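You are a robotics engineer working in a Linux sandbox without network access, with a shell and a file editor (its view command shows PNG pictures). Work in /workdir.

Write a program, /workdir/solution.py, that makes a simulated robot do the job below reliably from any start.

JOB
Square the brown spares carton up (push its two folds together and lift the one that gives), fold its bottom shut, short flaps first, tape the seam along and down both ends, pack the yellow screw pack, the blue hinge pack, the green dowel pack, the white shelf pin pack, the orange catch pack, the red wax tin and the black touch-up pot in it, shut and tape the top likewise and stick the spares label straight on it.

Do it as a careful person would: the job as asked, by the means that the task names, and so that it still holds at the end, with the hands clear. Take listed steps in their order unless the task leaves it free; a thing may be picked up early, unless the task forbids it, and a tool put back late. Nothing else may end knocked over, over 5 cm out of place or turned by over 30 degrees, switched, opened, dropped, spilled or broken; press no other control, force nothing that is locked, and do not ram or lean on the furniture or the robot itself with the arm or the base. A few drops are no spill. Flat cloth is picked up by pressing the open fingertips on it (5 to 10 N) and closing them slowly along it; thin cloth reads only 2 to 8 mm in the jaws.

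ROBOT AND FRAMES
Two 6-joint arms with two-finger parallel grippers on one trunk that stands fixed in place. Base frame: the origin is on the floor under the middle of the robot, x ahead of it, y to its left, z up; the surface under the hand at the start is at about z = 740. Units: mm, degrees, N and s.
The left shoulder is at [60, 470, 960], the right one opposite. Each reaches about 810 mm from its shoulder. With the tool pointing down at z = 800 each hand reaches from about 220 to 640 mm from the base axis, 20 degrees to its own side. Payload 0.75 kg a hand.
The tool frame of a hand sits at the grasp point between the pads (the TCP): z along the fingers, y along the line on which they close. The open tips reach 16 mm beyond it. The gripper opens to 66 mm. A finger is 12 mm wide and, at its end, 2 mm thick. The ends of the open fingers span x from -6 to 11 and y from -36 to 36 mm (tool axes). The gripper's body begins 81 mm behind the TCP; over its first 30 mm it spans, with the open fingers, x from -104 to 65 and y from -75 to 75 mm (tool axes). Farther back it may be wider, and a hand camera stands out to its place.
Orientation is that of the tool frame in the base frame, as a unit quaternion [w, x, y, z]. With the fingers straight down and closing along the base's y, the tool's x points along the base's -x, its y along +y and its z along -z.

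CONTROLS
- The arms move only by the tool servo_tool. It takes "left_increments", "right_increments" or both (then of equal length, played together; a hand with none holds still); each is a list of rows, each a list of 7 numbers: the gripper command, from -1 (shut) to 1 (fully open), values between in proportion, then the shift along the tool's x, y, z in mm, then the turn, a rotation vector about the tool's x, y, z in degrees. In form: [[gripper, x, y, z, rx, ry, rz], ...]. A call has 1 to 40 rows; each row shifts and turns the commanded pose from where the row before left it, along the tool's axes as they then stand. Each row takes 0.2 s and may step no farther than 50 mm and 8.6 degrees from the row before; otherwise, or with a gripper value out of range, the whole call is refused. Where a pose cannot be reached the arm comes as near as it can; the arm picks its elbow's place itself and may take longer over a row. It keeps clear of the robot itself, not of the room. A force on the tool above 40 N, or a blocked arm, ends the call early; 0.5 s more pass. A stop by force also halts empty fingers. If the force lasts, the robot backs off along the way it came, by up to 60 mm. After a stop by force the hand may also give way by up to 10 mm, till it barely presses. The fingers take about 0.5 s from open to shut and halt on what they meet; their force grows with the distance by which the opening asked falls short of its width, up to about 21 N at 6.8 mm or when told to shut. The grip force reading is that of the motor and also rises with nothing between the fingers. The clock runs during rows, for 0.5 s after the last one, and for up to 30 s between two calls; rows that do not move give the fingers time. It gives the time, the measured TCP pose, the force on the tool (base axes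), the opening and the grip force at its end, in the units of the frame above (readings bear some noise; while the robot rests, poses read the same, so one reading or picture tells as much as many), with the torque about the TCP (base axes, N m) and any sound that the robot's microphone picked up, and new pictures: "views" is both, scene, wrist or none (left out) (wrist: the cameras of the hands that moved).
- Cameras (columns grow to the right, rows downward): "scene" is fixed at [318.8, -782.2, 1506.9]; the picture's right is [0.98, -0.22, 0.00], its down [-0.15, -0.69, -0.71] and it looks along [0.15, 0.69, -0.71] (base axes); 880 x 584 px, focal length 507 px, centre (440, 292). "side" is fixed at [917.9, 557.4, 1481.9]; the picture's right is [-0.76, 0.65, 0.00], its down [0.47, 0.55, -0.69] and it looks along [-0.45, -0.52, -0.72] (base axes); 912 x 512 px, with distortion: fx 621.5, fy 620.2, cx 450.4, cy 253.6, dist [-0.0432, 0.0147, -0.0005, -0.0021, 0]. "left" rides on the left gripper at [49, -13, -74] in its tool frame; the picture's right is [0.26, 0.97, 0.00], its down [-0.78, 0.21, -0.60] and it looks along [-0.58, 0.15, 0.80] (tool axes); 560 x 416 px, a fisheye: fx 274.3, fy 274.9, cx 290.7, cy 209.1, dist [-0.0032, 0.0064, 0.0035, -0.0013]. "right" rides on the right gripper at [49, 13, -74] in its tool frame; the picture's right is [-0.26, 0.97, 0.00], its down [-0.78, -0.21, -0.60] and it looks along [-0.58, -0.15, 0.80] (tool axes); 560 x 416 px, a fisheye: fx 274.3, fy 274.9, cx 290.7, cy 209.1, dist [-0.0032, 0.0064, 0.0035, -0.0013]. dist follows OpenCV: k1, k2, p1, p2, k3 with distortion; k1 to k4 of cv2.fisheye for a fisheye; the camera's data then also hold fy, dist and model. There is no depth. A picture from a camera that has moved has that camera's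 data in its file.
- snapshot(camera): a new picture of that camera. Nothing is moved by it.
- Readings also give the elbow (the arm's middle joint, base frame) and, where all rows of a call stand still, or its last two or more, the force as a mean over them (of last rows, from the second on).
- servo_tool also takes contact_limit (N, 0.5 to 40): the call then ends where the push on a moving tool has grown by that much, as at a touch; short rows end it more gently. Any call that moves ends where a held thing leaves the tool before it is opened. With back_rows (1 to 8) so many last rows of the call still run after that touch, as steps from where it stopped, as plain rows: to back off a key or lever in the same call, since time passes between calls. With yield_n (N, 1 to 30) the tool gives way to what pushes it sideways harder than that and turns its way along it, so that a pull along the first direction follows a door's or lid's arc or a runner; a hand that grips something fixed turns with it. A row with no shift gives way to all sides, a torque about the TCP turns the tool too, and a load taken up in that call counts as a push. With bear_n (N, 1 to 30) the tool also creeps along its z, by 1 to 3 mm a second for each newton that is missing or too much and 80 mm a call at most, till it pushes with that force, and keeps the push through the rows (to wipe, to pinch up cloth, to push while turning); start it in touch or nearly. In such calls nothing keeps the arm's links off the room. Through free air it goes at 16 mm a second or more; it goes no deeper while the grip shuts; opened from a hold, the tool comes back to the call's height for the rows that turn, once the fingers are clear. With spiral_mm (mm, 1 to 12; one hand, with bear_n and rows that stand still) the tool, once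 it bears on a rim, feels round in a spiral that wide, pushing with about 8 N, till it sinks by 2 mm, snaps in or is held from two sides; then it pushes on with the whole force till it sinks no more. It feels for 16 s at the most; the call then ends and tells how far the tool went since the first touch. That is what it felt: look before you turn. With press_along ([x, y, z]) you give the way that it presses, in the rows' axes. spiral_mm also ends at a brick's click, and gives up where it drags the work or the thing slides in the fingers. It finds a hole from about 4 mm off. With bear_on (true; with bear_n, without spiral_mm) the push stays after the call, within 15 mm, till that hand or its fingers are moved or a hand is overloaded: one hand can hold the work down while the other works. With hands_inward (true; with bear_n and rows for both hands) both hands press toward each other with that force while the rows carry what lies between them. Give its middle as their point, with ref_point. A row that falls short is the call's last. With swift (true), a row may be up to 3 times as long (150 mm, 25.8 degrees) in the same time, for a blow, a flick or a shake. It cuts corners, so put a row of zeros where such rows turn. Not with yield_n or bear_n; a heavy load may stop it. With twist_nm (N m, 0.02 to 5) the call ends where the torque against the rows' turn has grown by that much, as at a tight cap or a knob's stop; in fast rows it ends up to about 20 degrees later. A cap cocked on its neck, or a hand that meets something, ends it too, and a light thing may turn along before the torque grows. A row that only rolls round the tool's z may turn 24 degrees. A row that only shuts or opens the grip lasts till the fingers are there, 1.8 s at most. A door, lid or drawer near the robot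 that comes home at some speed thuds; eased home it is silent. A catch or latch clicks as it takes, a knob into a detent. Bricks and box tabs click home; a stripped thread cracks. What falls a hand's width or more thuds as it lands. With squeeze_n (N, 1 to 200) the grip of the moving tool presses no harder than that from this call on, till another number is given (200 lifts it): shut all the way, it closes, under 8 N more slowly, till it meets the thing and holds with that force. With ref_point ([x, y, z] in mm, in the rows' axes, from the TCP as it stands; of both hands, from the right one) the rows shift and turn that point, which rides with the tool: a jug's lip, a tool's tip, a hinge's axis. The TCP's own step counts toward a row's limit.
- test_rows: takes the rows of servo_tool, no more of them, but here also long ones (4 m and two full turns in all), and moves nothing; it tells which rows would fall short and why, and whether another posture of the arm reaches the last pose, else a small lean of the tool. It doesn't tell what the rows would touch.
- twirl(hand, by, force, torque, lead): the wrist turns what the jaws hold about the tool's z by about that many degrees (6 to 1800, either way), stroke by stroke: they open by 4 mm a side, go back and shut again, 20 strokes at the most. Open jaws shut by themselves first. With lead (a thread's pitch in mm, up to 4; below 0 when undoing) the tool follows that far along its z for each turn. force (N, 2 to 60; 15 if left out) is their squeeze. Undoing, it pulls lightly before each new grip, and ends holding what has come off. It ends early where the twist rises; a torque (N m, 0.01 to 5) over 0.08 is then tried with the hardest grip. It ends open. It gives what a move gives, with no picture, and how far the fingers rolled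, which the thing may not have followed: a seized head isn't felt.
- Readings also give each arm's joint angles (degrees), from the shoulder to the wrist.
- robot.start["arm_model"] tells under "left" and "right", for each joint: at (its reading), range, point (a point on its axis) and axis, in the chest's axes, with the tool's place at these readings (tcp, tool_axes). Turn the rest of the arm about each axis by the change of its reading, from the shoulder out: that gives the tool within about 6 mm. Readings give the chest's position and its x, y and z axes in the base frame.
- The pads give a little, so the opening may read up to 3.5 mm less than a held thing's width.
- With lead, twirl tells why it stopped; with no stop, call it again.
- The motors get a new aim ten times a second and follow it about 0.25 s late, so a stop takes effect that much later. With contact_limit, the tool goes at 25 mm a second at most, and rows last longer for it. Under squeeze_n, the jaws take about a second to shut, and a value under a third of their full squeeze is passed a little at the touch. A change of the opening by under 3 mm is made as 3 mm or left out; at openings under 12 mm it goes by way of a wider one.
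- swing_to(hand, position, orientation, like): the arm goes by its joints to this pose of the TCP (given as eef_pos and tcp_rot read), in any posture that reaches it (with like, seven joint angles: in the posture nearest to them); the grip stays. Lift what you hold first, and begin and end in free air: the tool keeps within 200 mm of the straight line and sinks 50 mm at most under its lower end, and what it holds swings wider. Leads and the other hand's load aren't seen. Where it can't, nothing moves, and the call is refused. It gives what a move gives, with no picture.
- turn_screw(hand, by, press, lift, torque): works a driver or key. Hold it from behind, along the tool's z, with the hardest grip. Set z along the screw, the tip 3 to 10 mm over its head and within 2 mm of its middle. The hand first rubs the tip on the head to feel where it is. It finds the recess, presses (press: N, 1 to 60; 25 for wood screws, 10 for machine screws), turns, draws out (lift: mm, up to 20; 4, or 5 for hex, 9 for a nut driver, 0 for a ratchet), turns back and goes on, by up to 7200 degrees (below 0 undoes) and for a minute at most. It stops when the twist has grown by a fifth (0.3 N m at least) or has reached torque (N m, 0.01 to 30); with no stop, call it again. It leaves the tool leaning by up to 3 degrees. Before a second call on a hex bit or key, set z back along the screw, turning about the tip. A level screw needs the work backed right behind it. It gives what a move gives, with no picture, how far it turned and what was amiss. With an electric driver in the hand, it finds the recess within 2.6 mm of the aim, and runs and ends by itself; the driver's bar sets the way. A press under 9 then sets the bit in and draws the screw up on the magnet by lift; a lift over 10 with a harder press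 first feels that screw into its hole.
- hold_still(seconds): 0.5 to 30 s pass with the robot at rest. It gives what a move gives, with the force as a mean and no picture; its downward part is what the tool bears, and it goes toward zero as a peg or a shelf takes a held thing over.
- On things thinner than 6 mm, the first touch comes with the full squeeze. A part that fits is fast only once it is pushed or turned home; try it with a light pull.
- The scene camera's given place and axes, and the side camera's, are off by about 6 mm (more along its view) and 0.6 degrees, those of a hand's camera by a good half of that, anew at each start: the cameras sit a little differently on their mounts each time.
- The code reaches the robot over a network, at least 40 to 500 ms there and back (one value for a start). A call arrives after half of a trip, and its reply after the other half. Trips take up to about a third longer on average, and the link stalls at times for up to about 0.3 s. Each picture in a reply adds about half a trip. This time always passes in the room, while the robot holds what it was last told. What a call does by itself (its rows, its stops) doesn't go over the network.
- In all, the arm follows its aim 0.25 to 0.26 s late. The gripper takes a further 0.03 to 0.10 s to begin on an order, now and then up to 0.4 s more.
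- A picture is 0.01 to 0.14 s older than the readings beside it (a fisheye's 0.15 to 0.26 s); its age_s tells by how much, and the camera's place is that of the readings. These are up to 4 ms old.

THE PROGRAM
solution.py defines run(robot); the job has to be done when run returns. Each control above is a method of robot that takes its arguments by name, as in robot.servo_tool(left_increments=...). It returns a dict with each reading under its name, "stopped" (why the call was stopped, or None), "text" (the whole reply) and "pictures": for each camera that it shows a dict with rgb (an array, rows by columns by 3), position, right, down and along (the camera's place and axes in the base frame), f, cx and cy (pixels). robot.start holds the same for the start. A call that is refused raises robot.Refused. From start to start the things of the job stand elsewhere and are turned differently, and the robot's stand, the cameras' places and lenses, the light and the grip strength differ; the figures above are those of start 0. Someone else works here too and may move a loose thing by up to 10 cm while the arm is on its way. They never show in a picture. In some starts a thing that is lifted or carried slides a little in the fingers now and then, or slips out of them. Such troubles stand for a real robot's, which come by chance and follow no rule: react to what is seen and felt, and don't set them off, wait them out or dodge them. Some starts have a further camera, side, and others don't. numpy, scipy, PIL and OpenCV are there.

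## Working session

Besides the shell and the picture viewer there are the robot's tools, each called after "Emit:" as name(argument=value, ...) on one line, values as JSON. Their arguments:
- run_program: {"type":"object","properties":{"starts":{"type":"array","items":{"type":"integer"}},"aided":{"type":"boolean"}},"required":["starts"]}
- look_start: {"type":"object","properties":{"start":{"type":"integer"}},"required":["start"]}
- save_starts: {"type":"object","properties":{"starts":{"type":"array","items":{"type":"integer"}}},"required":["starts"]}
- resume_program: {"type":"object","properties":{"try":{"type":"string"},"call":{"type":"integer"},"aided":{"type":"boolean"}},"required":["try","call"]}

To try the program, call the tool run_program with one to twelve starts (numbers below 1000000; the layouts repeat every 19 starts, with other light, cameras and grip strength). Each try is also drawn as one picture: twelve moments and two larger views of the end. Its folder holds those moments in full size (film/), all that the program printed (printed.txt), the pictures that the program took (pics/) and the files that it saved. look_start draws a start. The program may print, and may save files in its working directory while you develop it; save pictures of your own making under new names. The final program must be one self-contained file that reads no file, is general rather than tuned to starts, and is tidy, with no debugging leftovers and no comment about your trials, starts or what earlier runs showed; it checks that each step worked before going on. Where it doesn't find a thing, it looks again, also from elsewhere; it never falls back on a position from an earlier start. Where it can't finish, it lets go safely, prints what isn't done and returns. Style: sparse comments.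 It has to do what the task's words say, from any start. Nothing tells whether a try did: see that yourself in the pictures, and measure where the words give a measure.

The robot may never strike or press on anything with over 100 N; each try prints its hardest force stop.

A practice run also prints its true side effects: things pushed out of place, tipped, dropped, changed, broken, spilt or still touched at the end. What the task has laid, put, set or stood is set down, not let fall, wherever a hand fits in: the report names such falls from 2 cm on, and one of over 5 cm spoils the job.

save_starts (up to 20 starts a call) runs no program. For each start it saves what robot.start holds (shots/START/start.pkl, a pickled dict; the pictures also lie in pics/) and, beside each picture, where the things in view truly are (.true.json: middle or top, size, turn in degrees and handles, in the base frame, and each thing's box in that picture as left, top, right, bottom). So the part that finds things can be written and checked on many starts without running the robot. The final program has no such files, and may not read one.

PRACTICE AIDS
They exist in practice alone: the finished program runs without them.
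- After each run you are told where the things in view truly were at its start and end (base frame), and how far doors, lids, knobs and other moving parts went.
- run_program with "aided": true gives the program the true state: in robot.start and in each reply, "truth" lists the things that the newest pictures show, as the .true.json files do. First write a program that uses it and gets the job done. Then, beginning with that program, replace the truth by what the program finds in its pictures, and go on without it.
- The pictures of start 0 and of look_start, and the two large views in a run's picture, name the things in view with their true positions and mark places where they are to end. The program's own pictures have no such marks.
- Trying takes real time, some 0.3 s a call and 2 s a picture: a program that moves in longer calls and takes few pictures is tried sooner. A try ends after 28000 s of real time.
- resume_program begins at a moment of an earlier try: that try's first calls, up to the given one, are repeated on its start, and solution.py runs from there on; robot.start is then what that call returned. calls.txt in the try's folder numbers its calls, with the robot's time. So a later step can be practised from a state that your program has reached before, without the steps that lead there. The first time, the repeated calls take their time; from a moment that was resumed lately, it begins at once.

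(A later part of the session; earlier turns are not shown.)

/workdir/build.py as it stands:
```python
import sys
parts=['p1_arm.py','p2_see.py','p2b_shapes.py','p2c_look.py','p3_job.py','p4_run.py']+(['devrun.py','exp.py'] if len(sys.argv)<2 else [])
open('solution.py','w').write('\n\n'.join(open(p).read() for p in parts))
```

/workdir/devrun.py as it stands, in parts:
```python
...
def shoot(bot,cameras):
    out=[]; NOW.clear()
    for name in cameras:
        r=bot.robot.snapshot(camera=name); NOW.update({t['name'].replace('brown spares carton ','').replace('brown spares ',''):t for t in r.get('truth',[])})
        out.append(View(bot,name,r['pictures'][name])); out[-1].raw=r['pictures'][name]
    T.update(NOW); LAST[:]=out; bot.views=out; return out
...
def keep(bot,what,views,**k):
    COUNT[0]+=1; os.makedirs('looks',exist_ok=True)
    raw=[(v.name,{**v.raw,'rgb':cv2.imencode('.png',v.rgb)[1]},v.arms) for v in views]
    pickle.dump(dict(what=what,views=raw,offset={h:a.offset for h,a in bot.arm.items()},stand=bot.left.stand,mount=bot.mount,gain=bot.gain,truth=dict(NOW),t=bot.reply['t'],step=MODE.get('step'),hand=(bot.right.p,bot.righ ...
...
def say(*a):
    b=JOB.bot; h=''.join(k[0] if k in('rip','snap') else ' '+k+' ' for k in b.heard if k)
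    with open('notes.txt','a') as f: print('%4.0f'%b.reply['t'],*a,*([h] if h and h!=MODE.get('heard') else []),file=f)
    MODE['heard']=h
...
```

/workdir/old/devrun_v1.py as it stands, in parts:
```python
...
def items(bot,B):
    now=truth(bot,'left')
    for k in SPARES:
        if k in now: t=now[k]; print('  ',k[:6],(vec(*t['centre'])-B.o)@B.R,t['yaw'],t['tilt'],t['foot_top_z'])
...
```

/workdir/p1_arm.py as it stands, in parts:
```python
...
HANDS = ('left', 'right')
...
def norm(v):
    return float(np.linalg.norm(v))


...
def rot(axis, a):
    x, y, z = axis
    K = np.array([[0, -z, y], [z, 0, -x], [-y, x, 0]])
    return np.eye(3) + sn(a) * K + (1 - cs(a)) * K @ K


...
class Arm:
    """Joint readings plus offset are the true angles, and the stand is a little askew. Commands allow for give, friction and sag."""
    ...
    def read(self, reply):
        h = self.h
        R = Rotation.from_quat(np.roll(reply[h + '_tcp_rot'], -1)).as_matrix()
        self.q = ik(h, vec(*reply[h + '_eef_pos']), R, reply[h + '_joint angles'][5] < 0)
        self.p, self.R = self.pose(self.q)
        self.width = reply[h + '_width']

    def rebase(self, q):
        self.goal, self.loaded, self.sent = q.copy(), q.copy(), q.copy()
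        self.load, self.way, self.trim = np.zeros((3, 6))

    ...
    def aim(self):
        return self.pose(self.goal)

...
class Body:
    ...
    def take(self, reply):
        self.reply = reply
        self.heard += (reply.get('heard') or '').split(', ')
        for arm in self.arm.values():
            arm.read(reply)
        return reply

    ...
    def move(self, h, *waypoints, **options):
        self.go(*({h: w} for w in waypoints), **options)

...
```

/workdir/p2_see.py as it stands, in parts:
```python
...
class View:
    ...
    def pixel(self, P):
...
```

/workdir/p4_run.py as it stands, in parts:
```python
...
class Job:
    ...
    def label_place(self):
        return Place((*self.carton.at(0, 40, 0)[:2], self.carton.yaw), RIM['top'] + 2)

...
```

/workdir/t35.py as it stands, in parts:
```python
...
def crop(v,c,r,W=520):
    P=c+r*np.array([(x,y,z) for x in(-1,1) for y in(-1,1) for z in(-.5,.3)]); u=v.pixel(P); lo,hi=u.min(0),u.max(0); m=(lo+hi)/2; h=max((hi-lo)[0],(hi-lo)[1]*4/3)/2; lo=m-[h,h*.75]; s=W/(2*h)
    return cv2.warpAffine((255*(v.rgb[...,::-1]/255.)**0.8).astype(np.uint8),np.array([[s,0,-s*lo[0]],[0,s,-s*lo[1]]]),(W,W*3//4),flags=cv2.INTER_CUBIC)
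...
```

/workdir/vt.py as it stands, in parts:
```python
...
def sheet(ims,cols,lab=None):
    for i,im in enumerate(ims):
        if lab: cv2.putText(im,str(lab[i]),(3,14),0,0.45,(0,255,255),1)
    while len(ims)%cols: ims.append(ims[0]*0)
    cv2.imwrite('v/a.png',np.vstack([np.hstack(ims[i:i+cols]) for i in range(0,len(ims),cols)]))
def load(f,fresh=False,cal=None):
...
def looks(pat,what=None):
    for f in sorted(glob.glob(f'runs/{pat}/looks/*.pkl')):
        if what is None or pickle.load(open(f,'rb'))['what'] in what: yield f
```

```bash
cd /workdir; grep -n "lay_label\|take_label" runs/066_start10/trace.txt | cut -c1-260 | head -40; echo;  grep -n "lay_label" runs/066_start12/trace.txt | cut -c1-260 | head -40
```

```text
350:1292.0 take_label bot.move('right', (L.at(-75, 0, 95), tool(0, 15, 90), 0)) | r [ 436.3 -480.8  918.8] miss [-0.1  1.3 -0.2] F [5, -1, 2] w 32.8  
351:1296.7 take_label bot.move('right', nip(L, -75, 6, 0), step=15, settle=2) | r [ 422.3 -481.3  836.2] miss [-0.3  0.9 -1.8] F [-5, 0, 5] w 32.8  
352:1297.7 take_label bot.move('right', nip(L, -75, 6, 0), step=15, settle=2) | r [ 424.2 -482.7  839. ] miss [ 1.6 -0.5  1. ] F [-2, 1, 6] w 32.8  
353:1298.7 take_label bot.move('right', nip(L, -75, 6, 0), step=15, settle=2) | r [ 423.5 -481.8  837.4] miss [ 0.9  0.4 -0.6] F [-1, 2, 1] w 32.8  
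354:1301.6 take_label bot.move('right', nip(L, -44, 0, 0), step=6, settle=2) | r [ 453.5 -481.7  831.9] miss [-0.1  0.3 -0.1] F [-5, 1, 5] w 32.8  
355:1303.3 take_label bot.jaws(['right'], -1) | r [ 458.2 -481.3  841.3] miss [4.6 0.8 9.3] F [-14, 2, 15] w 0.0  
356:1306.3 take_label bot.move('right', nip(L, -46, 10), nip(L, -50, 40), step=4) | r [ 447.9 -482.2  872.2] miss [ 0.4 -0.1  0.2] F [7, -1, -6] w 0.0  
357:1307.7 take_label bot.move('right', nip(L, -50, 65), step=10) | r [ 446.9 -481.5  896.9] miss [-0.7  0.6 -0.1] F [-1, 1, -6] w 0.0  
358:1317.6 lay_label bot.move('right', nip(L, -50, 100, y=20), nip(L, -50, 120, y | r [341.  -70.7 950.1] miss [-0.8 -1.7  2.1] F [-4, -12, 0] w 0.0  
359:1318.6 lay_label bot.move('right', nip(L, -50, 100, y=20), nip(L, -50, 120, y | r [342.7 -68.3 948. ] miss [ 0.9  0.6 -0. ] F [-4, -12, 1] w 0.0  
360:1320.2 lay_label bot.move('right', nip(P, x, z), step=5, settle=1) | r [342.8 -67.3 927.2] miss [ 1.   1.7 -0.8] F [0, 2, 3] w 0.0  
361:1321.2 lay_label bot.move('right', nip(P, x, z), step=5, settle=1) | r [342.1 -69.2 925.1] miss [ 0.3 -0.2 -2.9] F [0, 4, 1] w 0.0  
362:1322.8 lay_label bot.move('right', nip(P, x, z), step=5, settle=1) | r [335.3 -66.  913.2] miss [-0.2 -0.2  0.2] F [-1, -2, 3] w 0.0  
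363:1324.4 lay_label bot.move('right', nip(P, x, z), step=5, settle=1) | r [329.1 -63.3 898.2] miss [ 0.8 -1.   0.2] F [0, -8, 3] w 0.0  
364:1325.4 lay_label bot.move('right', nip(P, x, z), step=5, settle=1) | r [327.7 -62.2 897.6] miss [-0.7  0.  -0.4] F [-3, -9, 2] w 0.0  
365:1327.0 lay_label bot.move('right', nip(P, x, z), step=5, settle=1) | r [320.9 -56.2 884.6] miss [-0.3  2.6  3.6] F [-2, -4, 3] w 0.0  
366:1328.1 lay_label bot.move('right', nip(P, x, z), step=5, settle=1) | r [320.4 -58.6 879.7] miss [-0.7  0.1 -1.3] F [-1, -7, 2] w 0.0  
367:1329.7 lay_label bot.move('right', nip(P, x, z), step=5, settle=1) | r [318.9 -58.2 865.8] miss [ 2.2 -1.7  0.8] F [-1, -12, 5] w 0.0  
368:1330.7 lay_label bot.move('right', nip(P, x, z), step=5, settle=1) | r [318.8 -58.2 865.7] miss [ 2.2 -1.7  0.7] F [-1, -9, 5] w 0.0  
369:1331.9 lay_label bot.move('right', nip(P, x, z), step=5, settle=1) | r [318.7 -57.6 865.3] miss [ 2.9 -1.6  6.3] F [-3, -16, 10] w 0.0  
370:1332.9 lay_label bot.move('right', nip(P, x, z), step=5, settle=1) | r [317.7 -57.  862.7] miss [ 2.  -1.   3.7] F [-4, -15, 15] w 1.2  
371:1338.1 lay_label bot.move('left', dab(P, 0, 190, 110), dab(P, 20, 30, 70), da | l [388.4 -80.6 878.3] miss [0.5 5.1 3.2] F [-10, 14, 0] w 0.0  
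372:1339.2 lay_label bot.move('left', dab(P, 0, 190, 110), dab(P, 20, 30, 70), da | l [385.5 -82.7 869.2] miss [-2.4  3.  -5.8] F [-11, 15, 0] w 0.0  
373:1341.2 lay_label bot.move('left', dab(P, 20, 0, 1), dab(P, 20, 0, 1, 6), step | l [386.  -85.2 864.2] miss [-2.   0.5  3.1] F [5, -6, 15] w 0.0  
374:1342.8 lay_label bot.move('right', nip(P, -44, 11, -0.55), hold=4) | r [319.1 -57.6 861.1] miss [ 3.4 -1.5 -2.9] F [4, 2, 1] w 14.4  
375:1346.2 lay_label bot.move('right', nip(P, -66, 11, -0.55), nip(P, -80, 14, -0 | r [313.6 -57.2 861.1] miss [ 30.1 -17.1  -5.9] F [9, -19, 0] w 14.4  
376:1348.0 lay_label bot.move('right', nip(P, -80, 70, -0.55), nip(P, -30, 100, y | r [289.7 -61.2 858.5] miss [ 50.2 180.2 -94.5] F [-5, -12, -1] w 4.3  stopped in row 6 (right hand): the force on the tool passed its limit at 40 N (the readings are from after

355:1281.6 lay_label bot.move('right', nip(L, -50, 100, y=20), nip(L, -50, 120, y | r [352.2 -75.1 949.6] miss [-0.8  1.9  1.6] F [-4, -12, 0] w 0.0  
356:1282.5 lay_label bot.move('right', nip(L, -50, 100, y=20), nip(L, -50, 120, y | r [354.8 -75.  948.4] miss [1.8 2.  0.4] F [1, 5, 1] w 0.0  
357:1283.5 lay_label bot.move('right', nip(L, -50, 100, y=20), nip(L, -50, 120, y | r [354.2 -76.9 948.1] miss [1.2 0.  0.1] F [2, 5, 2] w 0.0  
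358:1285.0 lay_label bot.move('right', nip(P, x, z), step=5, settle=1) | r [353.3 -79.6 928.8] miss [ 0.3 -2.6  0.8] F [0, 2, 3] w 0.0  
359:1286.0 lay_label bot.move('right', nip(P, x, z), step=5, settle=1) | r [353.5 -79.5 926.3] miss [ 0.5 -2.6 -1.7] F [0, -2, 2] w 0.0  
360:1287.6 lay_label bot.move('right', nip(P, x, z), step=5, settle=1) | r [346.1 -73.6 913.8] miss [-0.8 -0.   0.8] F [2, 2, 4] w 0.0  
361:1289.1 lay_label bot.move('right', nip(P, x, z), step=5, settle=1) | r [339.4 -70.4 896.8] miss [-0.5 -0.7 -1.2] F [-2, -11, 3] w 0.0  
362:1290.1 lay_label bot.move('right', nip(P, x, z), step=5, settle=1) | r [339.2 -68.8 897.2] miss [-0.7  0.9 -0.8] F [-2, -11, 2] w 0.0  
363:1291.7 lay_label bot.move('right', nip(P, x, z), step=5, settle=1) | r [333.7 -64.5 882.9] miss [0.8 1.3 1.9] F [-2, -10, 3] w 0.0  
364:1292.6 lay_label bot.move('right', nip(P, x, z), step=5, settle=1) | r [333.7 -63.3 881.9] miss [0.8 2.5 0.9] F [1, 0, 2] w 0.0  
365:1294.2 lay_label bot.move('right', nip(P, x, z), step=5, settle=1) | r [331.9 -62.8 867. ] miss [3.4 0.5 2. ] F [0, -5, 4] w 0.0  
366:1295.1 lay_label bot.move('right', nip(P, x, z), step=5, settle=1) | r [331.5 -62.7 865.4] miss [3.  0.7 0.4] F [1, -9, 4] w 0.0  
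367:1296.3 lay_label bot.move('right', nip(P, x, z), step=5, settle=1) | r [331.3 -62.6 864.8] miss [3.7 0.3 5.8] F [0, -8, 7] w 0.0  
368:1297.3 lay_label bot.move('right', nip(P, x, z), step=5, settle=1) | r [331.1 -62.3 864.3] miss [3.5 0.6 5.3] F [2, -10, 12] w 0.0  
369:1302.7 lay_label bot.move('left', dab(P, 0, 190, 110), dab(P, 20, 30, 70), da | l [400.6 -95.6 877.4] miss [2.2 0.3 2.4] F [-4, 7, 1] w 0.0  
370:1303.6 lay_label bot.move('left', dab(P, 0, 190, 110), dab(P, 20, 30, 70), da | l [398.7 -94.4 873.3] miss [ 0.3  1.5 -1.8] F [-11, 15, 0] w 0.0  
371:1305.6 lay_label bot.move('left', dab(P, 20, 0, 1), dab(P, 20, 0, 1, 6), step | l [400.  -96.2 863. ] miss [ 1.6 -0.3  1.9] F [-7, 11, 10] w 0.0  
372:1307.2 lay_label bot.move('right', nip(P, -44, 11, -0.55), hold=4) | r [326.9 -61.8 861.3] miss [-0.7  1.1 -2.7] F [4, 9, -1] w 14.6  
373:1310.5 lay_label bot.move('right', nip(P, -66, 11, -0.55), nip(P, -80, 14, -0 | r [291.7 -46.2 861.9] miss [-4.4 -0.8 -5.1] F [-2, -11, 2] w 15.1  
374:1314.9 lay_label bot.move('right', nip(P, -80, 70, -0.55), nip(P, -30, 100, y | r [ 243.8 -244.3  952.8] miss [ 0.9  0.3 -0.2] F [2, 8, -2] w 0.0  
375:1316.7 lay_label bot.move('left', dab(P, 20, 0, 1), dab(P, 20, 0, 15), step=6 | l [398.  -95.5 868.6] miss [-0.4  0.4 -6.5] F [16, -18, -2] w 0.0  
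```

```bash
cd /workdir; for f in runs/06[0-7]_start*/trace.txt; do if grep -q lay_label $f; then echo $f; grep "take_label bot.jaws\|take_label bot.move('right', nip(L, -44\|nip(P, -44, 11\|nip(P, -66" $f | sed 's/^\([0-9.]*\) [^|]*|/\1/' | cut -c1-150; grep "lay_label bot.move('right', nip(P, x" $f | tail -1 | sed 's/^\([0-9.]*\) [^|]*|/\1 last/'; grep "label" ${f%trace.txt}notes.txt | cut -c1-100; fi; done; ls runs | grep -n "05[89]\|06[01]"
```

```text
runs/064_start14/trace.txt
1349.0 r [ 365.4 -485.5  830.8] miss [ 0.2 -1.7 -1.2] F [-5, -1, 5] w 32.8  
1350.1 r [ 363.9 -482.7  828.4] miss [-1.2  1.1 -3.6] F [-4, -1, -8] w 32.8  
1351.1 r [ 366.1 -484.   832.8] miss [ 0.9 -0.2  0.8] F [-3, -1, -7] w 32.8  
1352.7 r [ 370.1 -483.6  841. ] miss [4.9 0.2 9. ] F [-8, -2, 8] w 0.1  
1398.3 r [320.9 -44.7 860.9] miss [-0.2 -0.6 -3.1] F [3, 0, -2] w 14.7  
1402.1 r [287.5 -27.3 863.5] miss [-1.7  0.2 -3.5] F [-1, -14, 3] w 15.1  
1387.8 last r [322.6 -43.8 863.6] miss [1.5 0.4 4.6] F [0, -11, 9] w 0.1  
runs/065_start0/trace.txt
1676.0 r [ 379.6 -503.9  832.2] miss [ 0.8 -1.1  0.2] F [-5, -1, 5] w 32.8  
1677.6 r [ 378.6 -503.8  830.1] miss [-0.2 -0.9 -1.9] F [-4, -1, -4] w 32.8  
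1679.0 r [ 381.  -503.1  832.6] miss [ 2.2 -0.3  0.6] F [0, -2, 0] w 32.8  
1681.1 r [ 382.3 -502.7  837.1] miss [3.5 0.1 5.1] F [-6, 1, 6] w 2.1  
1729.6 r [303.8 -73.3 861.6] miss [ 0.2  1.8 -2.4] F [1, 1, -2] w 14.6  
1733.5 r [267.5 -58.5 864.2] miss [-2.8  3.  -2.8] F [-1, -10, 3] w 15.0  
1717.8 last r [305.6 -76.  862.5] miss [ 2.  -0.9  3.5] F [-1, -10, 10] w 0.8  
 167 label 437 -503 0 824 | e 1 -1 0 0 | 0.98 0.84
1656 label 437 -502 0 824 | e 1 0 0 0 | 0.98 0.77
1671 confirm label 0.90 0.90 2
1742 MARK 20 fetch_label
1794 label 354 -93 -22 845 | e 1 0 -1 0 | 0.95 0.86
1800 MARK 21 press_label
runs/065_start2/trace.txt
1466.1 r [ 395.4 -476.7  833.3] miss [ 0.  -1.6  1.3] F [-4, -2, 4] w 32.7  
1467.3 r [ 395.  -474.8  831.4] miss [-0.3  0.3 -0.6] F [-4, -1, 1] w 32.7  
1469.1 r [ 395.7 -473.7  832.4] miss [0.4 1.3 0.4] F [-9, 0, 6] w 4.3  
1510.8 r [323.8 -47.9 859.8] miss [ 1.9  1.  -4.2] F [2, 8, -2] w 14.9  
1514.5 r [289.8 -30.9 864. ] miss [-0.3  1.  -3. ] F [-1, -13, 2] w 15.2  
1499.1 last r [322.6 -48.  860.5] miss [0.7 0.9 1.5] F [-2, 4, 6] w 1.3  
 147 label 453 -473 1 824 | e 0 0 0 0 | 0.95 0.55
1450 label 453 -474 1 824 | e 0 -1 0 0 | 0.98 0.70
1462 confirm label 0.92 0.93 2
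1522 MARK 20 fetch_label
1569 label 370 -77 -29 845 | e 2 -1 -1 0 | 0.98 0.74
1575 MARK 21 press_label
runs/066_start10/trace.txt
1301.6 r [ 453.5 -481.7  831.9] miss [-0.1  0.3 -0.1] F [-5, 1, 5] w 32.8  
1303.3 r [ 458.2 -481.3  841.3] miss [4.6 0.8 9.3] F [-14, 2, 15] w 0.0  
1342.8 r [319.1 -57.6 861.1] miss [ 3.4 -1.5 -2.9] F [4, 2, 1] w 14.4  
1346.2 r [313.6 -57.2 861.1] miss [ 30.1 -17.1  -5.9] F [9, -19, 0] w 14.4  
1332.9 last r [317.7 -57.  862.7] miss [ 2.  -1.   3.7] F [-4, -15, 15] w 1.2  
 125 label 511 -482 0 824 | e 1 -2 0 0 | 0.98 0.80
1287 label 511 -482 0 824 | e 1 -2 0 0 | 0.98 0.81
1299 confirm label 0.89 0.92 9
1348 TROUBLE (20, 'fetch_label') Refused('it found no way there; nothing moved') [('swing', 'self.ta
1388 NOTFOUND label 0.35 0.26
1393 label 514 -59 -8 845 | e 0 -1 0 0 | 0.98 0.86
1394 MARK 20 fetch_label
1440 label 513 -61 -7 845 | e -1 -2 1 0 | 0.91 0.50
1442 MARK 21 press_label
runs/066_start12/trace.txt
1264.0 r [ 471.7 -520.   833.2] miss [ 0.5 -0.   1.2] F [-6, 1, 3] w 32.7  
1265.0 r [ 471.5 -519.   831.5] miss [ 0.3  0.9 -0.5] F [-5, 2, 5] w 32.7  
1266.5 r [ 474.6 -519.1  839.7] miss [3.4 0.9 7.7] F [-13, 2, 14] w 1.4  
1307.2 r [326.9 -61.8 861.3] miss [-0.7  1.1 -2.7] F [4, 9, -1] w 14.6  
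1310.5 r [291.7 -46.2 861.9] miss [-4.4 -0.8 -5.1] F [-2, -11, 2] w 15.1  
1297.3 last r [331.1 -62.3 864.3] miss [3.5 0.6 5.3] F [2, -10, 12] w 0.0  
 123 label 528 -506 9 824 | e -2 1 0 0 | 0.94 0.44
1251 label 528 -511 9 824 | e -2 -4 0 0 | 0.96 0.56
1262 confirm label 0.89 0.93 7
1318 MARK 20 fetch_label
1369 label 379 -91 -30 845 | e 1 -2 -1 0 | 0.94 0.78
1374 MARK 21 press_label
runs/066_start15/trace.txt
1414.1 r [ 455.8 -480.8  835. ] miss [2.2 0.6 3. ] F [-6, 0, 3] w 32.8  
1415.1 r [ 456.  -482.1  832.4] miss [ 2.4 -0.6  0.4] F [0, -2, 3] w 32.8  
1416.2 r [ 455.1 -481.7  832.6] miss [ 1.5 -0.3  0.6] F [1, -3, 5] w 32.8  
1417.9 r [ 458.1 -481.4  841. ] miss [4.5 0.1 9. ] F [-6, -2, 8] w 0.0  
1459.8 r [321.1 -56.4 860.5] miss [ 0.2  0.4 -3.5] F [3, 10, -3] w 14.8  
1463.3 r [287.7 -41.4 863.5] miss [-1.4 -1.4 -3.5] F [0, -12, 2] w 15.1  
1449.5 last r [322.  -55.6 863.9] miss [1.1 1.2 4.9] F [1, -7, 10] w 0.0  
 128 label 511 -472 9 824 | e 5 1 0 0 | 0.98 0.72
1399 label 511 -472 9 824 | e 5 1 0 0 | 0.98 0.66
1411 confirm label 0.94 0.94 2
1471 MARK 20 fetch_label
1524 label 371 -80 -27 845 | e 3 0 0 0 | 0.88 0.86
1529 MARK 21 press_label
58:058_start0
59:059_start0
60:060_start0
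61:061_start0grep: runs/064_start14/notes.txt: No such file or directory
```

```bash
cd /workdir; awk '$2>1328 && $2<1352' runs/066_start10/calls.txt | cut -c1-150; cat vt.py; cat t35.py
```

```text
616 1328.1 s servo_tool
617 1329.7 s servo_tool
618 1330.7 s servo_tool
619 1331.9 s servo_tool
620 1332.9 s servo_tool
621 1338.1 s servo_tool
622 1339.2 s servo_tool
623 1341.2 s servo_tool
624 1342.8 s servo_tool
625 1346.2 s servo_tool
626 1348.0 s servo_tool
627 1348.2 s snapshot
628 1348.4 s snapshot
629 1348.5 s snapshot
630 1348.7 s snapshot
631 1350.7 s servo_tool
"vision test helpers"
import pickle,time,sys,glob,os
for _f in ('p1_arm.py','p2_see.py','p2b_shapes.py','p2c_look.py'): exec(compile(open(_f).read(),_f,'exec'))
np.set_printoptions(precision=1,suppress=True,linewidth=200)
class Rb: pass
def draw(v,shape,W=400,pad=25):
    E=shape.edges; seen=v.shows(E.mean(1),shape.solids); u=v.pixel(E)
    if seen.sum()<3: lo,hi=np.zeros(2,int),np.array(v.rgb.shape[1::-1])
    else:
        lo,hi=u[seen].reshape(-1,2).min(0)-pad,u[seen].reshape(-1,2).max(0)+pad; c=(lo+hi)/2; r=max((hi-lo)[0],(hi-lo)[1]*4/3)/2; lo,hi=c-[r,r*.75],c+[r,r*.75]
    s=W/(hi[0]-lo[0]); im=cv2.warpAffine((255*(v.rgb[...,::-1]/255.)**0.8).astype(np.uint8),np.array([[s,0,-s*lo[0]],[0,s,-s*lo[1]]]),(W,W*3//4),flags=cv2.INTER_CUBIC)
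    for a in (u[seen].mean(1)-lo)*s: cv2.circle(im,(int(a[0]*8),int(a[1]*8)),9,(255,255,0),-1,cv2.LINE_AA,3)
    return im
def sheet(ims,cols,lab=None):
    for i,im in enumerate(ims):
        if lab: cv2.putText(im,str(lab[i]),(3,14),0,0.45,(0,255,255),1)
    while len(ims)%cols: ims.append(ims[0]*0)
    cv2.imwrite('v/a.png',np.vstack([np.hstack(ims[i:i+cols]) for i in range(0,len(ims),cols)]))
def load(f,fresh=False,cal=None):
    d=pickle.load(open(f,'rb')); bot=Rb(); bot.arm={h:Arm(h) for h in HANDS}; bot.left,bot.right=bot.arm.values(); bot.mount,bot.gain=d['mount'],d['gain']
    for h in HANDS: bot.arm[h].offset=d['offset'][h]*(not fresh); bot.arm[h].stand=d.get('stand',np.zeros(6))*(not fresh)
    if fresh: bot.mount={k:np.zeros(6) for k in bot.mount}; bot.gain={k:np.ones(3) for k in bot.mount}
    cal=os.path.dirname(f)+'/../cal.pkl'
    if not fresh and os.path.exists(cal) and '/062_' in f: bot.left.offset,bot.right.offset,bot.left.stand,bot.mount=pickle.load(open(cal,'rb')); bot.right.stand=bot.left.stand
    views=[]
    for name,raw,arms in d['views']:
        for h,(q,w) in arms.items(): a=bot.arm[h]; a.q,a.width=q,w; a.p,a.R=a.pose(q)
        views.append(View(bot,name,{**raw,'rgb':cv2.imdecode(raw['rgb'],1)}))
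    return bot,views,d
def looks(pat,what=None):
    for f in sorted(glob.glob(f'runs/{pat}/looks/*.pkl')):
        if what is None or pickle.load(open(f,'rb'))['what'] in what: yield f
exec(open('vt.py').read())
def crop(v,c,r,W=520):
    P=c+r*np.array([(x,y,z) for x in(-1,1) for y in(-1,1) for z in(-.5,.3)]); u=v.pixel(P); lo,hi=u.min(0),u.max(0); m=(lo+hi)/2; h=max((hi-lo)[0],(hi-lo)[1]*4/3)/2; lo=m-[h,h*.75]; s=W/(2*h)
    return cv2.warpAffine((255*(v.rgb[...,::-1]/255.)**0.8).astype(np.uint8),np.array([[s,0,-s*lo[0]],[0,s,-s*lo[1]]]),(W,W*3//4),flags=cv2.INTER_CUBIC)
def at(run,t,what=None):
    L=[(abs(d['t']-t),f) for f in looks(run,what) for d in [pickle.load(open(f,'rb'))]]; return load(min(L)[1])
```

```bash
cd /workdir; export OMP_NUM_THREADS=1; cat >> devrun.py <<'E'
def begin_at(robot,run,index):
    "restores the calibration and the job from a mark of that run; the arms are taken as they stand"
    global JOB
    def un(v):
        if isinstance(v,tuple) and v and isinstance(v[0],str) and v[0]=='@': o=object.__new__(globals()[v[1]]); vars(o).update(un(v[2])); return o
        return {k:un(w) for k,w in v.items()} if isinstance(v,dict) else v
    _,name,arms,tr,st,bs=next(l for l in pickle.load(open(f'/workdir/runs/{run}/log.pkl','rb')) if int(l[1].split()[0])==index)
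    JOB=object.__new__(Job); JOB.bot=bot=object.__new__(Body); bot.doubted=np.zeros(2); vars(bot).update(un(bs)); bot.robot=robot; bot.arm={h:Arm(h) for h in HANDS}; bot.left,bot.right=bot.arm['left'],bot.arm['right']
    for h,a in bot.arm.items(): vars(a).update(arms[h])
    vars(JOB).update(un(st)); bot.take(robot.start)
    for a in bot.arm.values(): a.rebase(a.q); a.grip=a.width/33-1 if a.width>3 else -1
    return bot
E
cat > exp.py <<'E'
def run(robot):
    bot=begin_at(robot,'066_start10',19); P=JOB.label_place(); FILM.update(run=['right','left'],test=['right','left'])
    def where(n): say(n,(bot.right.p+16*bot.right.R[:,2]-P.o)@P.R,bot.right.width,bot.reply['right_contact_force']); keep(bot,n,shoot(bot,list(bot.mount)))
    def test(n):
        bot.move('right',(bot.right.aim[0]-14*P.a,),step=3,hold=2); where(n)
        bot.move('right',(bot.right.aim[0]+14*P.a,),step=3,hold=2)
    where('start'); test('plain')
    bot.move('right',(bot.right.aim[0]+6*Z,),step=3); where('up6'); test('up6 back')
    bot.move('right',(bot.right.aim[0]+8*Z,None,0),step=3,hold=3); where('open'); test('open back')
    bot.move('right',(bot.right.aim[0]+12*P.b,),(bot.right.aim[0]-12*P.b,),(bot.right.aim[0],),step=3,hold=1); where('side'); test('side back')
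    bot.move('right',(bot.right.aim[0]+12*Z,),step=3,hold=3); where('up'); test('up back')
E
python build.py
```

```text
(no output)
```

Emit:
resume_program(try="066_start10", call=624, aided=true)

```text
start 10: the program ran to its end; ended at 1384 s after 82 calls; force stops 0; side effects: sp label is still touched; sp carton front top is still touched; picture: runs/068_start10/film.png
truly, at the start (base frame, mm): brown spares carton middle [442.0, 68.0, 742.0], turned -91.0 degrees; yellow screw pack middle [336.0, 259.0, 766.0], turned -87.0 degrees; brown spares carton inside top [398.0, 69.0, 828.0], turned -91.0 degrees; blue hinge pack middle [337.0, 359.0, 762.0], turned -94.0 degrees; green dowel pack middle [416.0, 258.0, 769.0], turned -96.0 degrees; white shelf pin pack middle [417.0, 358.0, 764.0], turned -85.0 degrees; orange catch pack middle [496.0, 257.0, 763.0], turned -89.0 degrees; red wax tin middle [502.0, 356.0, 761.0], turned -91.0 degrees; black touch-up pot middle [576.0, 260.0, 769.0], turned -91.0 degrees; spares label middle [510.0, -480.0, 824.0], turned -90.0 degrees; brown spares carton back bottom flap middle [346.0, -100.0, 752.0], turned to 0.0 degrees (shut 90.0, open 0.0); brown spares carton back wall middle [440.0, -102.0, 752.0], turned to 178.0 degrees (shut 90.0, open 0.0); brown spares carton front bottom flap middle [348.0, 69.0, 742.0], turned to 0.0 degrees (shut 90.0, open 0.0); brown spares carton left bottom flap middle [353.0, 104.0, 749.0], turned to 0.0 degrees (shut 90.0, open 0.0); brown spares carton left wall middle [443.0, 103.0, 749.0], turned to 2.0 degrees (shut 90.0, open 0.0); brown spares carton back top flap middle [533.0, -103.0, 752.0], turned to 0.0 degrees (shut 90.0, open 0.0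)
truly, at the end (base frame, mm): brown spares carton middle [379.0, -40.0, 793.0], turned -29.0 degrees; spares label middle [358.0, -83.0, 849.0], turned -120.0 degrees; brown spares carton front top flap middle [358.0, -78.0, 844.0], turned to 90.2 degrees (shut 90.0, open 0.0); brown spares carton left top flap middle [268.0, -77.0, 841.0], turned to 90.0 degrees (shut 90.0, open 0.0); brown spares carton back top flap middle [316.0, -154.0, 844.0], turned to 90.1 degrees (shut 90.0, open 0.0); brown spares carton left wall middle [230.0, -56.0, 794.0], turned to 89.8 degrees (shut 90.0, open 0.0); brown spares carton front bottom flap middle [358.0, -77.0, 743.0], turned to 90.0 degrees (shut 90.0, open 0.0); brown spares carton right wall middle [443.0, -175.0, 792.0], turned to 89.8 degrees (shut 90.0, open 0.0); brown spares carton back wall middle [294.0, -191.0, 793.0], turned to 90.2 degrees (shut 90.0, open 0.0); red carton tape gun middle [516.0, -342.0, 778.0], turned 0.0 degrees; tape gun board middle [515.0, -410.0, 744.0], turned -90.0 degrees; spares board middle [456.0, 307.0, 744.0], turned -91.0 degrees; label feeder middle [536.0, -480.0, 786.0], turned -90.0 degrees
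truly, parts that move: brown spares carton back bottom flap turns from 90 (shut) to 0 (open) degrees: 0 at the start, 0 to 90.3 on the way, 90 at the end; brown spares carton back wall turns from 90 (shut) to 0 (open) degrees: 178 at the start, 45 to 178 on the way, 90.2 at the end; brown spares carton front bottom flap turns from 90 (shut) to 0 (open) degrees: 0 at the start, 0 to 90.3 on the way, 90 at the end; brown spares carton left bottom flap turns from 90 (shut) to 0 (open) degrees: 0 at the start, -0.1 to 140.8 on the way, 89.7 at the end; brown spares carton left wall turns from 90 (shut) to 0 (open) degrees: 2 at the start, 2 to 135 on the way, 89.8 at the end; brown spares carton back top flap turns from 90 (shut) to 0 (open) degrees: 0 at the start, -93 to 90.4 on the way, 90.1 at the end; brown spares carton left top flap turns from 90 (shut) to 0 (open) degrees: 0 at the start, -87.4 to 135.3 on the way, 90 at the end; brown spares carton front top flap turns from 90 (shut) to 0 (open) degrees: 0 at the start, -93.6 to 90.4 on the way, 90.2 at the end
```

```bash
cd /workdir; export OMP_NUM_THREADS=1; cat runs/068_start10/notes.txt; python - <<'E'
exec(open('t35.py').read())
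ims=[];lab=[]
for f in looks('068_start10'):
    bot,views,d=load(f)
    if d['what'] in('start','open','up','up back'):
        c=bot.right.p+16*bot.right.R[:,2]
        for v in views:
            if v.name in('right','left','side'): ims.append(crop(v,c,60,480)); lab.append(d['what']+' '+v.name)
    print(d['what'],d['truth'].get('spares label',{}).get('centre'),d['truth'].get('carton',{}).get('centre'))
sheet(ims,3,lab)
E
```

```text
1343 start [-40.4  -0.    8.1] 14.4 [3.6, 0.9, 0.8] rrrrrrrrrrrrsrsrs
1346 plain [-41.8  -0.4   8.6] 15.2 [6.1, -14.9, -6.4]
1350 up6 [-41.6  -0.4   8.8] 16.0 [7.0, 13.7, -13.0]
1353 up6 back [-44.2  -2.3   8.9] 16.4 [4.5, -19.2, -10.1]
1358 open [-39.6  -2.   16.1] 33.5 [5.2, 6.9, -14.7]
1361 open back [-40.2  -1.6  16.4] 33.9 [4.0, -19.9, -11.3]
1369 side [-42.7  -4.4  16.4] 34.3 [-3.1, -20.7, -9.6]
1372 side back [-43.1  -2.9  16.5] 33.9 [1.5, -21.2, -10.8]
1378 up [-42.8  -2.9  16.7] 34.3 [3.7, 7.6, -21.9]
1381 up back [-43.2  -3.5  20.9] 34.3 [5.4, -18.0, -18.0]
start [368.0, -81.0, 848.0] [388.0, -38.0, 792.0]
plain [367.0, -81.0, 848.0] [387.0, -38.0, 792.0]
up6 [367.0, -81.0, 848.0] [387.0, -38.0, 792.0]
up6 back [363.0, -82.0, 848.0] [384.0, -39.0, 792.0]
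open [363.0, -82.0, 848.0] [384.0, -38.0, 792.0]
open back [363.0, -82.0, 848.0] [384.0, -38.0, 792.0]
side [359.0, -83.0, 848.0] [380.0, -40.0, 792.0]
side back [359.0, -82.0, 848.0] [381.0, -39.0, 792.0]
up [359.0, -82.0, 849.0] [381.0, -39.0, 793.0]
up back [359.0, -83.0, 851.0] [379.0, -39.0, 795.0]
```

View /workdir/v/a.png

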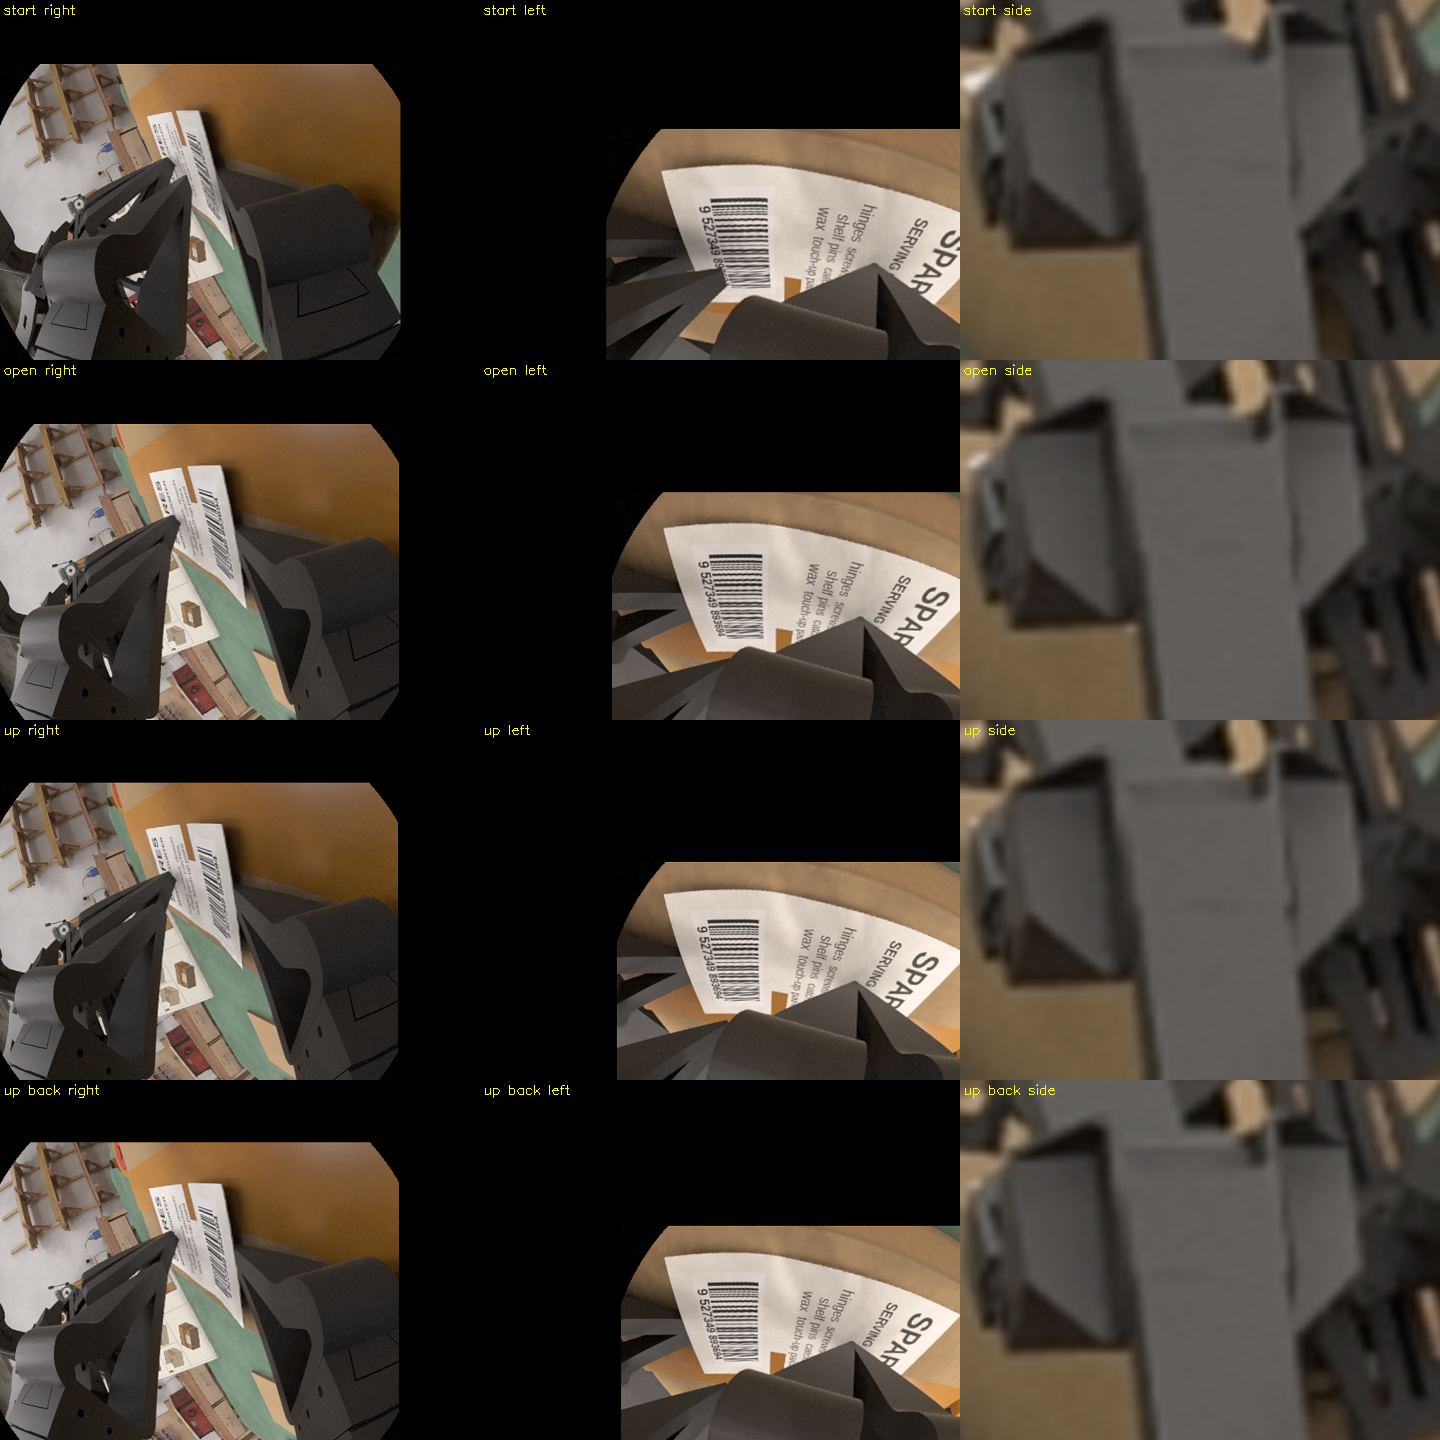

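```bash
cd /workdir; export OMP_NUM_THREADS=1; python - <<'E'
exec(open('t35.py').read())
ims=[];lab=[]
for f in looks('068_start10'):
    bot,views,d=load(f)
    if d['what'] in('start','open','up back'):
        c=bot.right.p+16*bot.right.R[:,2]-bot.right.R[:,1]*np.sign(bot.right.R[2,1])*bot.right.width/2
        for v in views:
            if v.name in('right','left'):
                u=v.pixel(c); s=4 if v.name=='right' else 3
                im=cv2.warpAffine((255*(v.rgb[...,::-1]/255.)**0.6).astype(np.uint8),np.array([[s,0,320-s*u[0]],[0,s,240-s*u[1]]]),(640,480),flags=cv2.INTER_CUBIC); cv2.circle(im,(320,240),3,(0,0,255),1)
                ims.append(im); lab.append(d['what']+' '+v.name)
sheet(ims,2,lab)
E
```

```text
(no output)
```

View /workdir/v/a.png

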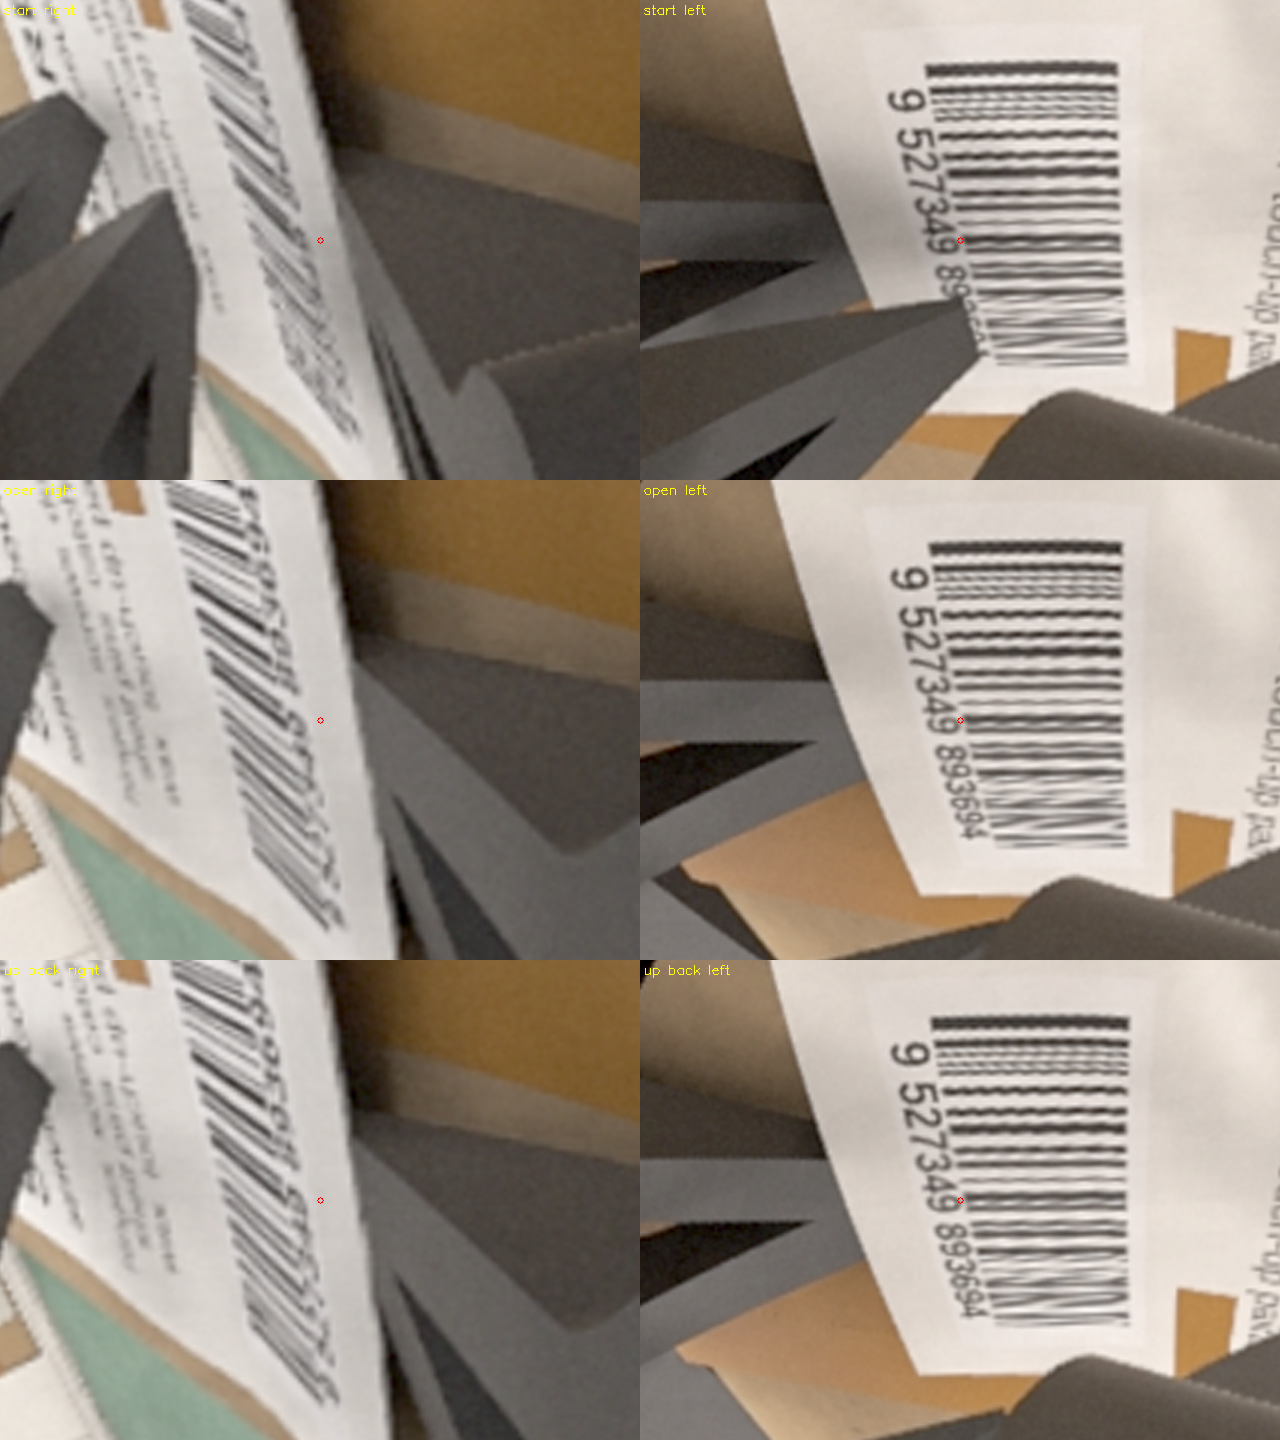

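```bash
cd /workdir; export OMP_NUM_THREADS=1; cat > exp.py <<'E'
def run(robot):
    bot=begin_at(robot,'066_start10',19); P=JOB.label_place(); FILM.update(run=['right'],test=['right'])
    tip=bot.right.p+16*bot.right.R[:,2]-bot.right.R[:,1]*np.sign(bot.right.R[2,1])*8; p0,R0=bot.right.aim
    def where(n):
        r=bot.right; shoot(bot,['right']); say(n,(r.p+16*r.R[:,2]-r.R[:,1]*np.sign(r.R[2,1])*8-P.o)@P.R,r.width,bot.reply['right_contact_force'],T['spares label']['centre'],T['carton']['centre'])
    def pose(S,d=0): return tip+S@(p0-tip)+d,S@R0
    where('start')
    for n,S in (('yaw+',rot(Z,14)),('yaw-',rot(Z,-14)),('roll+',rot(R0[:,2],25)),('roll-',rot(R0[:,2],-25)),('pitch+',rot(P.b,15)),('pitch+30',rot(P.b,28))):
        bot.move('right',pose(S),step=8,turn=3); where(n)
        bot.move('right',pose(S,-12*P.a+3*Z),step=3,hold=2); where(n+' back')
        if norm(bot.right.miss)<6: break
        bot.move('right',pose(S),step=4)
E
python build.py
```

```text
(no output)
```

Emit:
resume_program(try="066_start10", call=624, aided=true)

```text
start 10: the program ran to its end; ended at 1362 s after 23 calls; force stops 0; side effects: sp label is still touched; sp carton back is still touched; sp carton front top is still touched; picture: runs/069_start10/film.png
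truly, at the start (base frame, mm): brown spares carton middle [442.0, 68.0, 742.0], turned -91.0 degrees; yellow screw pack middle [336.0, 259.0, 766.0], turned -87.0 degrees; brown spares carton inside top [398.0, 69.0, 828.0], turned -91.0 degrees; blue hinge pack middle [337.0, 359.0, 762.0], turned -94.0 degrees; green dowel pack middle [416.0, 258.0, 769.0], turned -96.0 degrees; white shelf pin pack middle [417.0, 358.0, 764.0], turned -85.0 degrees; orange catch pack middle [496.0, 257.0, 763.0], turned -89.0 degrees; red wax tin middle [502.0, 356.0, 761.0], turned -91.0 degrees; black touch-up pot middle [576.0, 260.0, 769.0], turned -91.0 degrees; spares label middle [510.0, -480.0, 824.0], turned -90.0 degrees; brown spares carton back bottom flap middle [346.0, -100.0, 752.0], turned to 0.0 degrees (shut 90.0, open 0.0); brown spares carton back wall middle [440.0, -102.0, 752.0], turned to 178.0 degrees (shut 90.0, open 0.0); brown spares carton front bottom flap middle [348.0, 69.0, 742.0], turned to 0.0 degrees (shut 90.0, open 0.0); brown spares carton left bottom flap middle [353.0, 104.0, 749.0], turned to 0.0 degrees (shut 90.0, open 0.0); brown spares carton left wall middle [443.0, 103.0, 749.0], turned to 2.0 degrees (shut 90.0, open 0.0); brown spares carton back top flap middle [533.0, -103.0, 752.0], turned to 0.0 degrees (shut 90.0, open 0.0)
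truly, at the end (base frame, mm): brown spares carton middle [385.0, -52.0, 792.0], turned -50.0 degrees; spares label middle [350.0, -85.0, 851.0], turned -140.0 degrees; brown spares carton front top flap middle [352.0, -80.0, 843.0], turned to 90.3 degrees (shut 90.0, open 0.0); brown spares carton left top flap middle [268.0, -49.0, 839.0], turned to 90.0 degrees (shut 90.0, open 0.0); brown spares carton back top flap middle [285.0, -137.0, 843.0], turned to 90.1 degrees (shut 90.0, open 0.0); brown spares carton left wall middle [240.0, -16.0, 792.0], turned to 89.8 degrees (shut 90.0, open 0.0); brown spares carton right wall middle [397.0, -202.0, 792.0], turned to 89.8 degrees (shut 90.0, open 0.0); brown spares carton back wall middle [252.0, -165.0, 792.0], turned to 90.2 degrees (shut 90.0, open 0.0); red carton tape gun middle [516.0, -342.0, 778.0], turned 0.0 degrees; tape gun board middle [515.0, -410.0, 744.0], turned -90.0 degrees; spares board middle [456.0, 307.0, 744.0], turned -91.0 degrees; label feeder middle [536.0, -480.0, 786.0], turned -90.0 degrees
truly, parts that move: brown spares carton back bottom flap turns from 90 (shut) to 0 (open) degrees: 0 at the start, 0 to 0 on the way, 0 at the end; brown spares carton back wall turns from 90 (shut) to 0 (open) degrees: 178 at the start, 90.2 to 178 on the way, 90.2 at the end; brown spares carton front bottom flap turns from 90 (shut) to 0 (open) degrees: 0 at the start, 0 to 90 on the way, 90 at the end; brown spares carton left bottom flap turns from 90 (shut) to 0 (open) degrees: 0 at the start, 0 to 0 on the way, 0 at the end; brown spares carton left wall turns from 90 (shut) to 0 (open) degrees: 2 at the start, 2 to 89.8 on the way, 89.8 at the end; brown spares carton back top flap turns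 from 90 (shut) to 0 (open) degrees: 0 at the start, 0 to 90.2 on the way, 90.1 at the end; brown spares carton front top flap turns from 90 (shut) to 0 (open) degrees: 90.3 at the start, 90.3 to 90.3 on the way, 90.3 at the end; brown spares carton left top flap turns from 90 (shut) to 0 (open) degrees: 90 at the start, 90 to 90 on the way, 90 at the end
```

```bash
cd /workdir; cat runs/069_start10/notes.txt
```

```text
1343 start [-44.4   0.    1.2] 14.4 [3.6, 0.9, 0.8] [368.0, -81.0, 848.0] [388.0, -38.0, 792.0] rrrrrrrrrrrrsrsrs
1345 yaw+ [-46.1   0.3   2.1] 15.2 [5.5, 11.0, -8.1] [368.0, -81.0, 848.0] [388.0, -38.0, 792.0]
1347 yaw+ back [-48.4  -2.    2.3] 16.4 [6.3, -11.2, -11.8] [365.0, -82.0, 849.0] [385.0, -38.0, 792.0]
1352 yaw- [-54.8   7.8   2. ] 16.4 [1.4, -15.7, -8.2] [352.0, -85.0, 849.0] [387.0, -53.0, 792.0]
1354 yaw- back [-56.5   6.5   2.2] 16.4 [1.9, -17.9, -10.3] [350.0, -85.0, 849.0] [385.0, -53.0, 792.0]
1359 roll+ [-56.9   5.7   4.6] 15.6 [5.4, 15.6, -9.0] [350.0, -85.0, 850.0] [385.0, -52.0, 792.0]
1361 roll+ back [-56.8   5.3   5.3] 16.4 [4.6, -11.1, -9.1] [350.0, -85.0, 851.0] [385.0, -52.0, 792.0]
```

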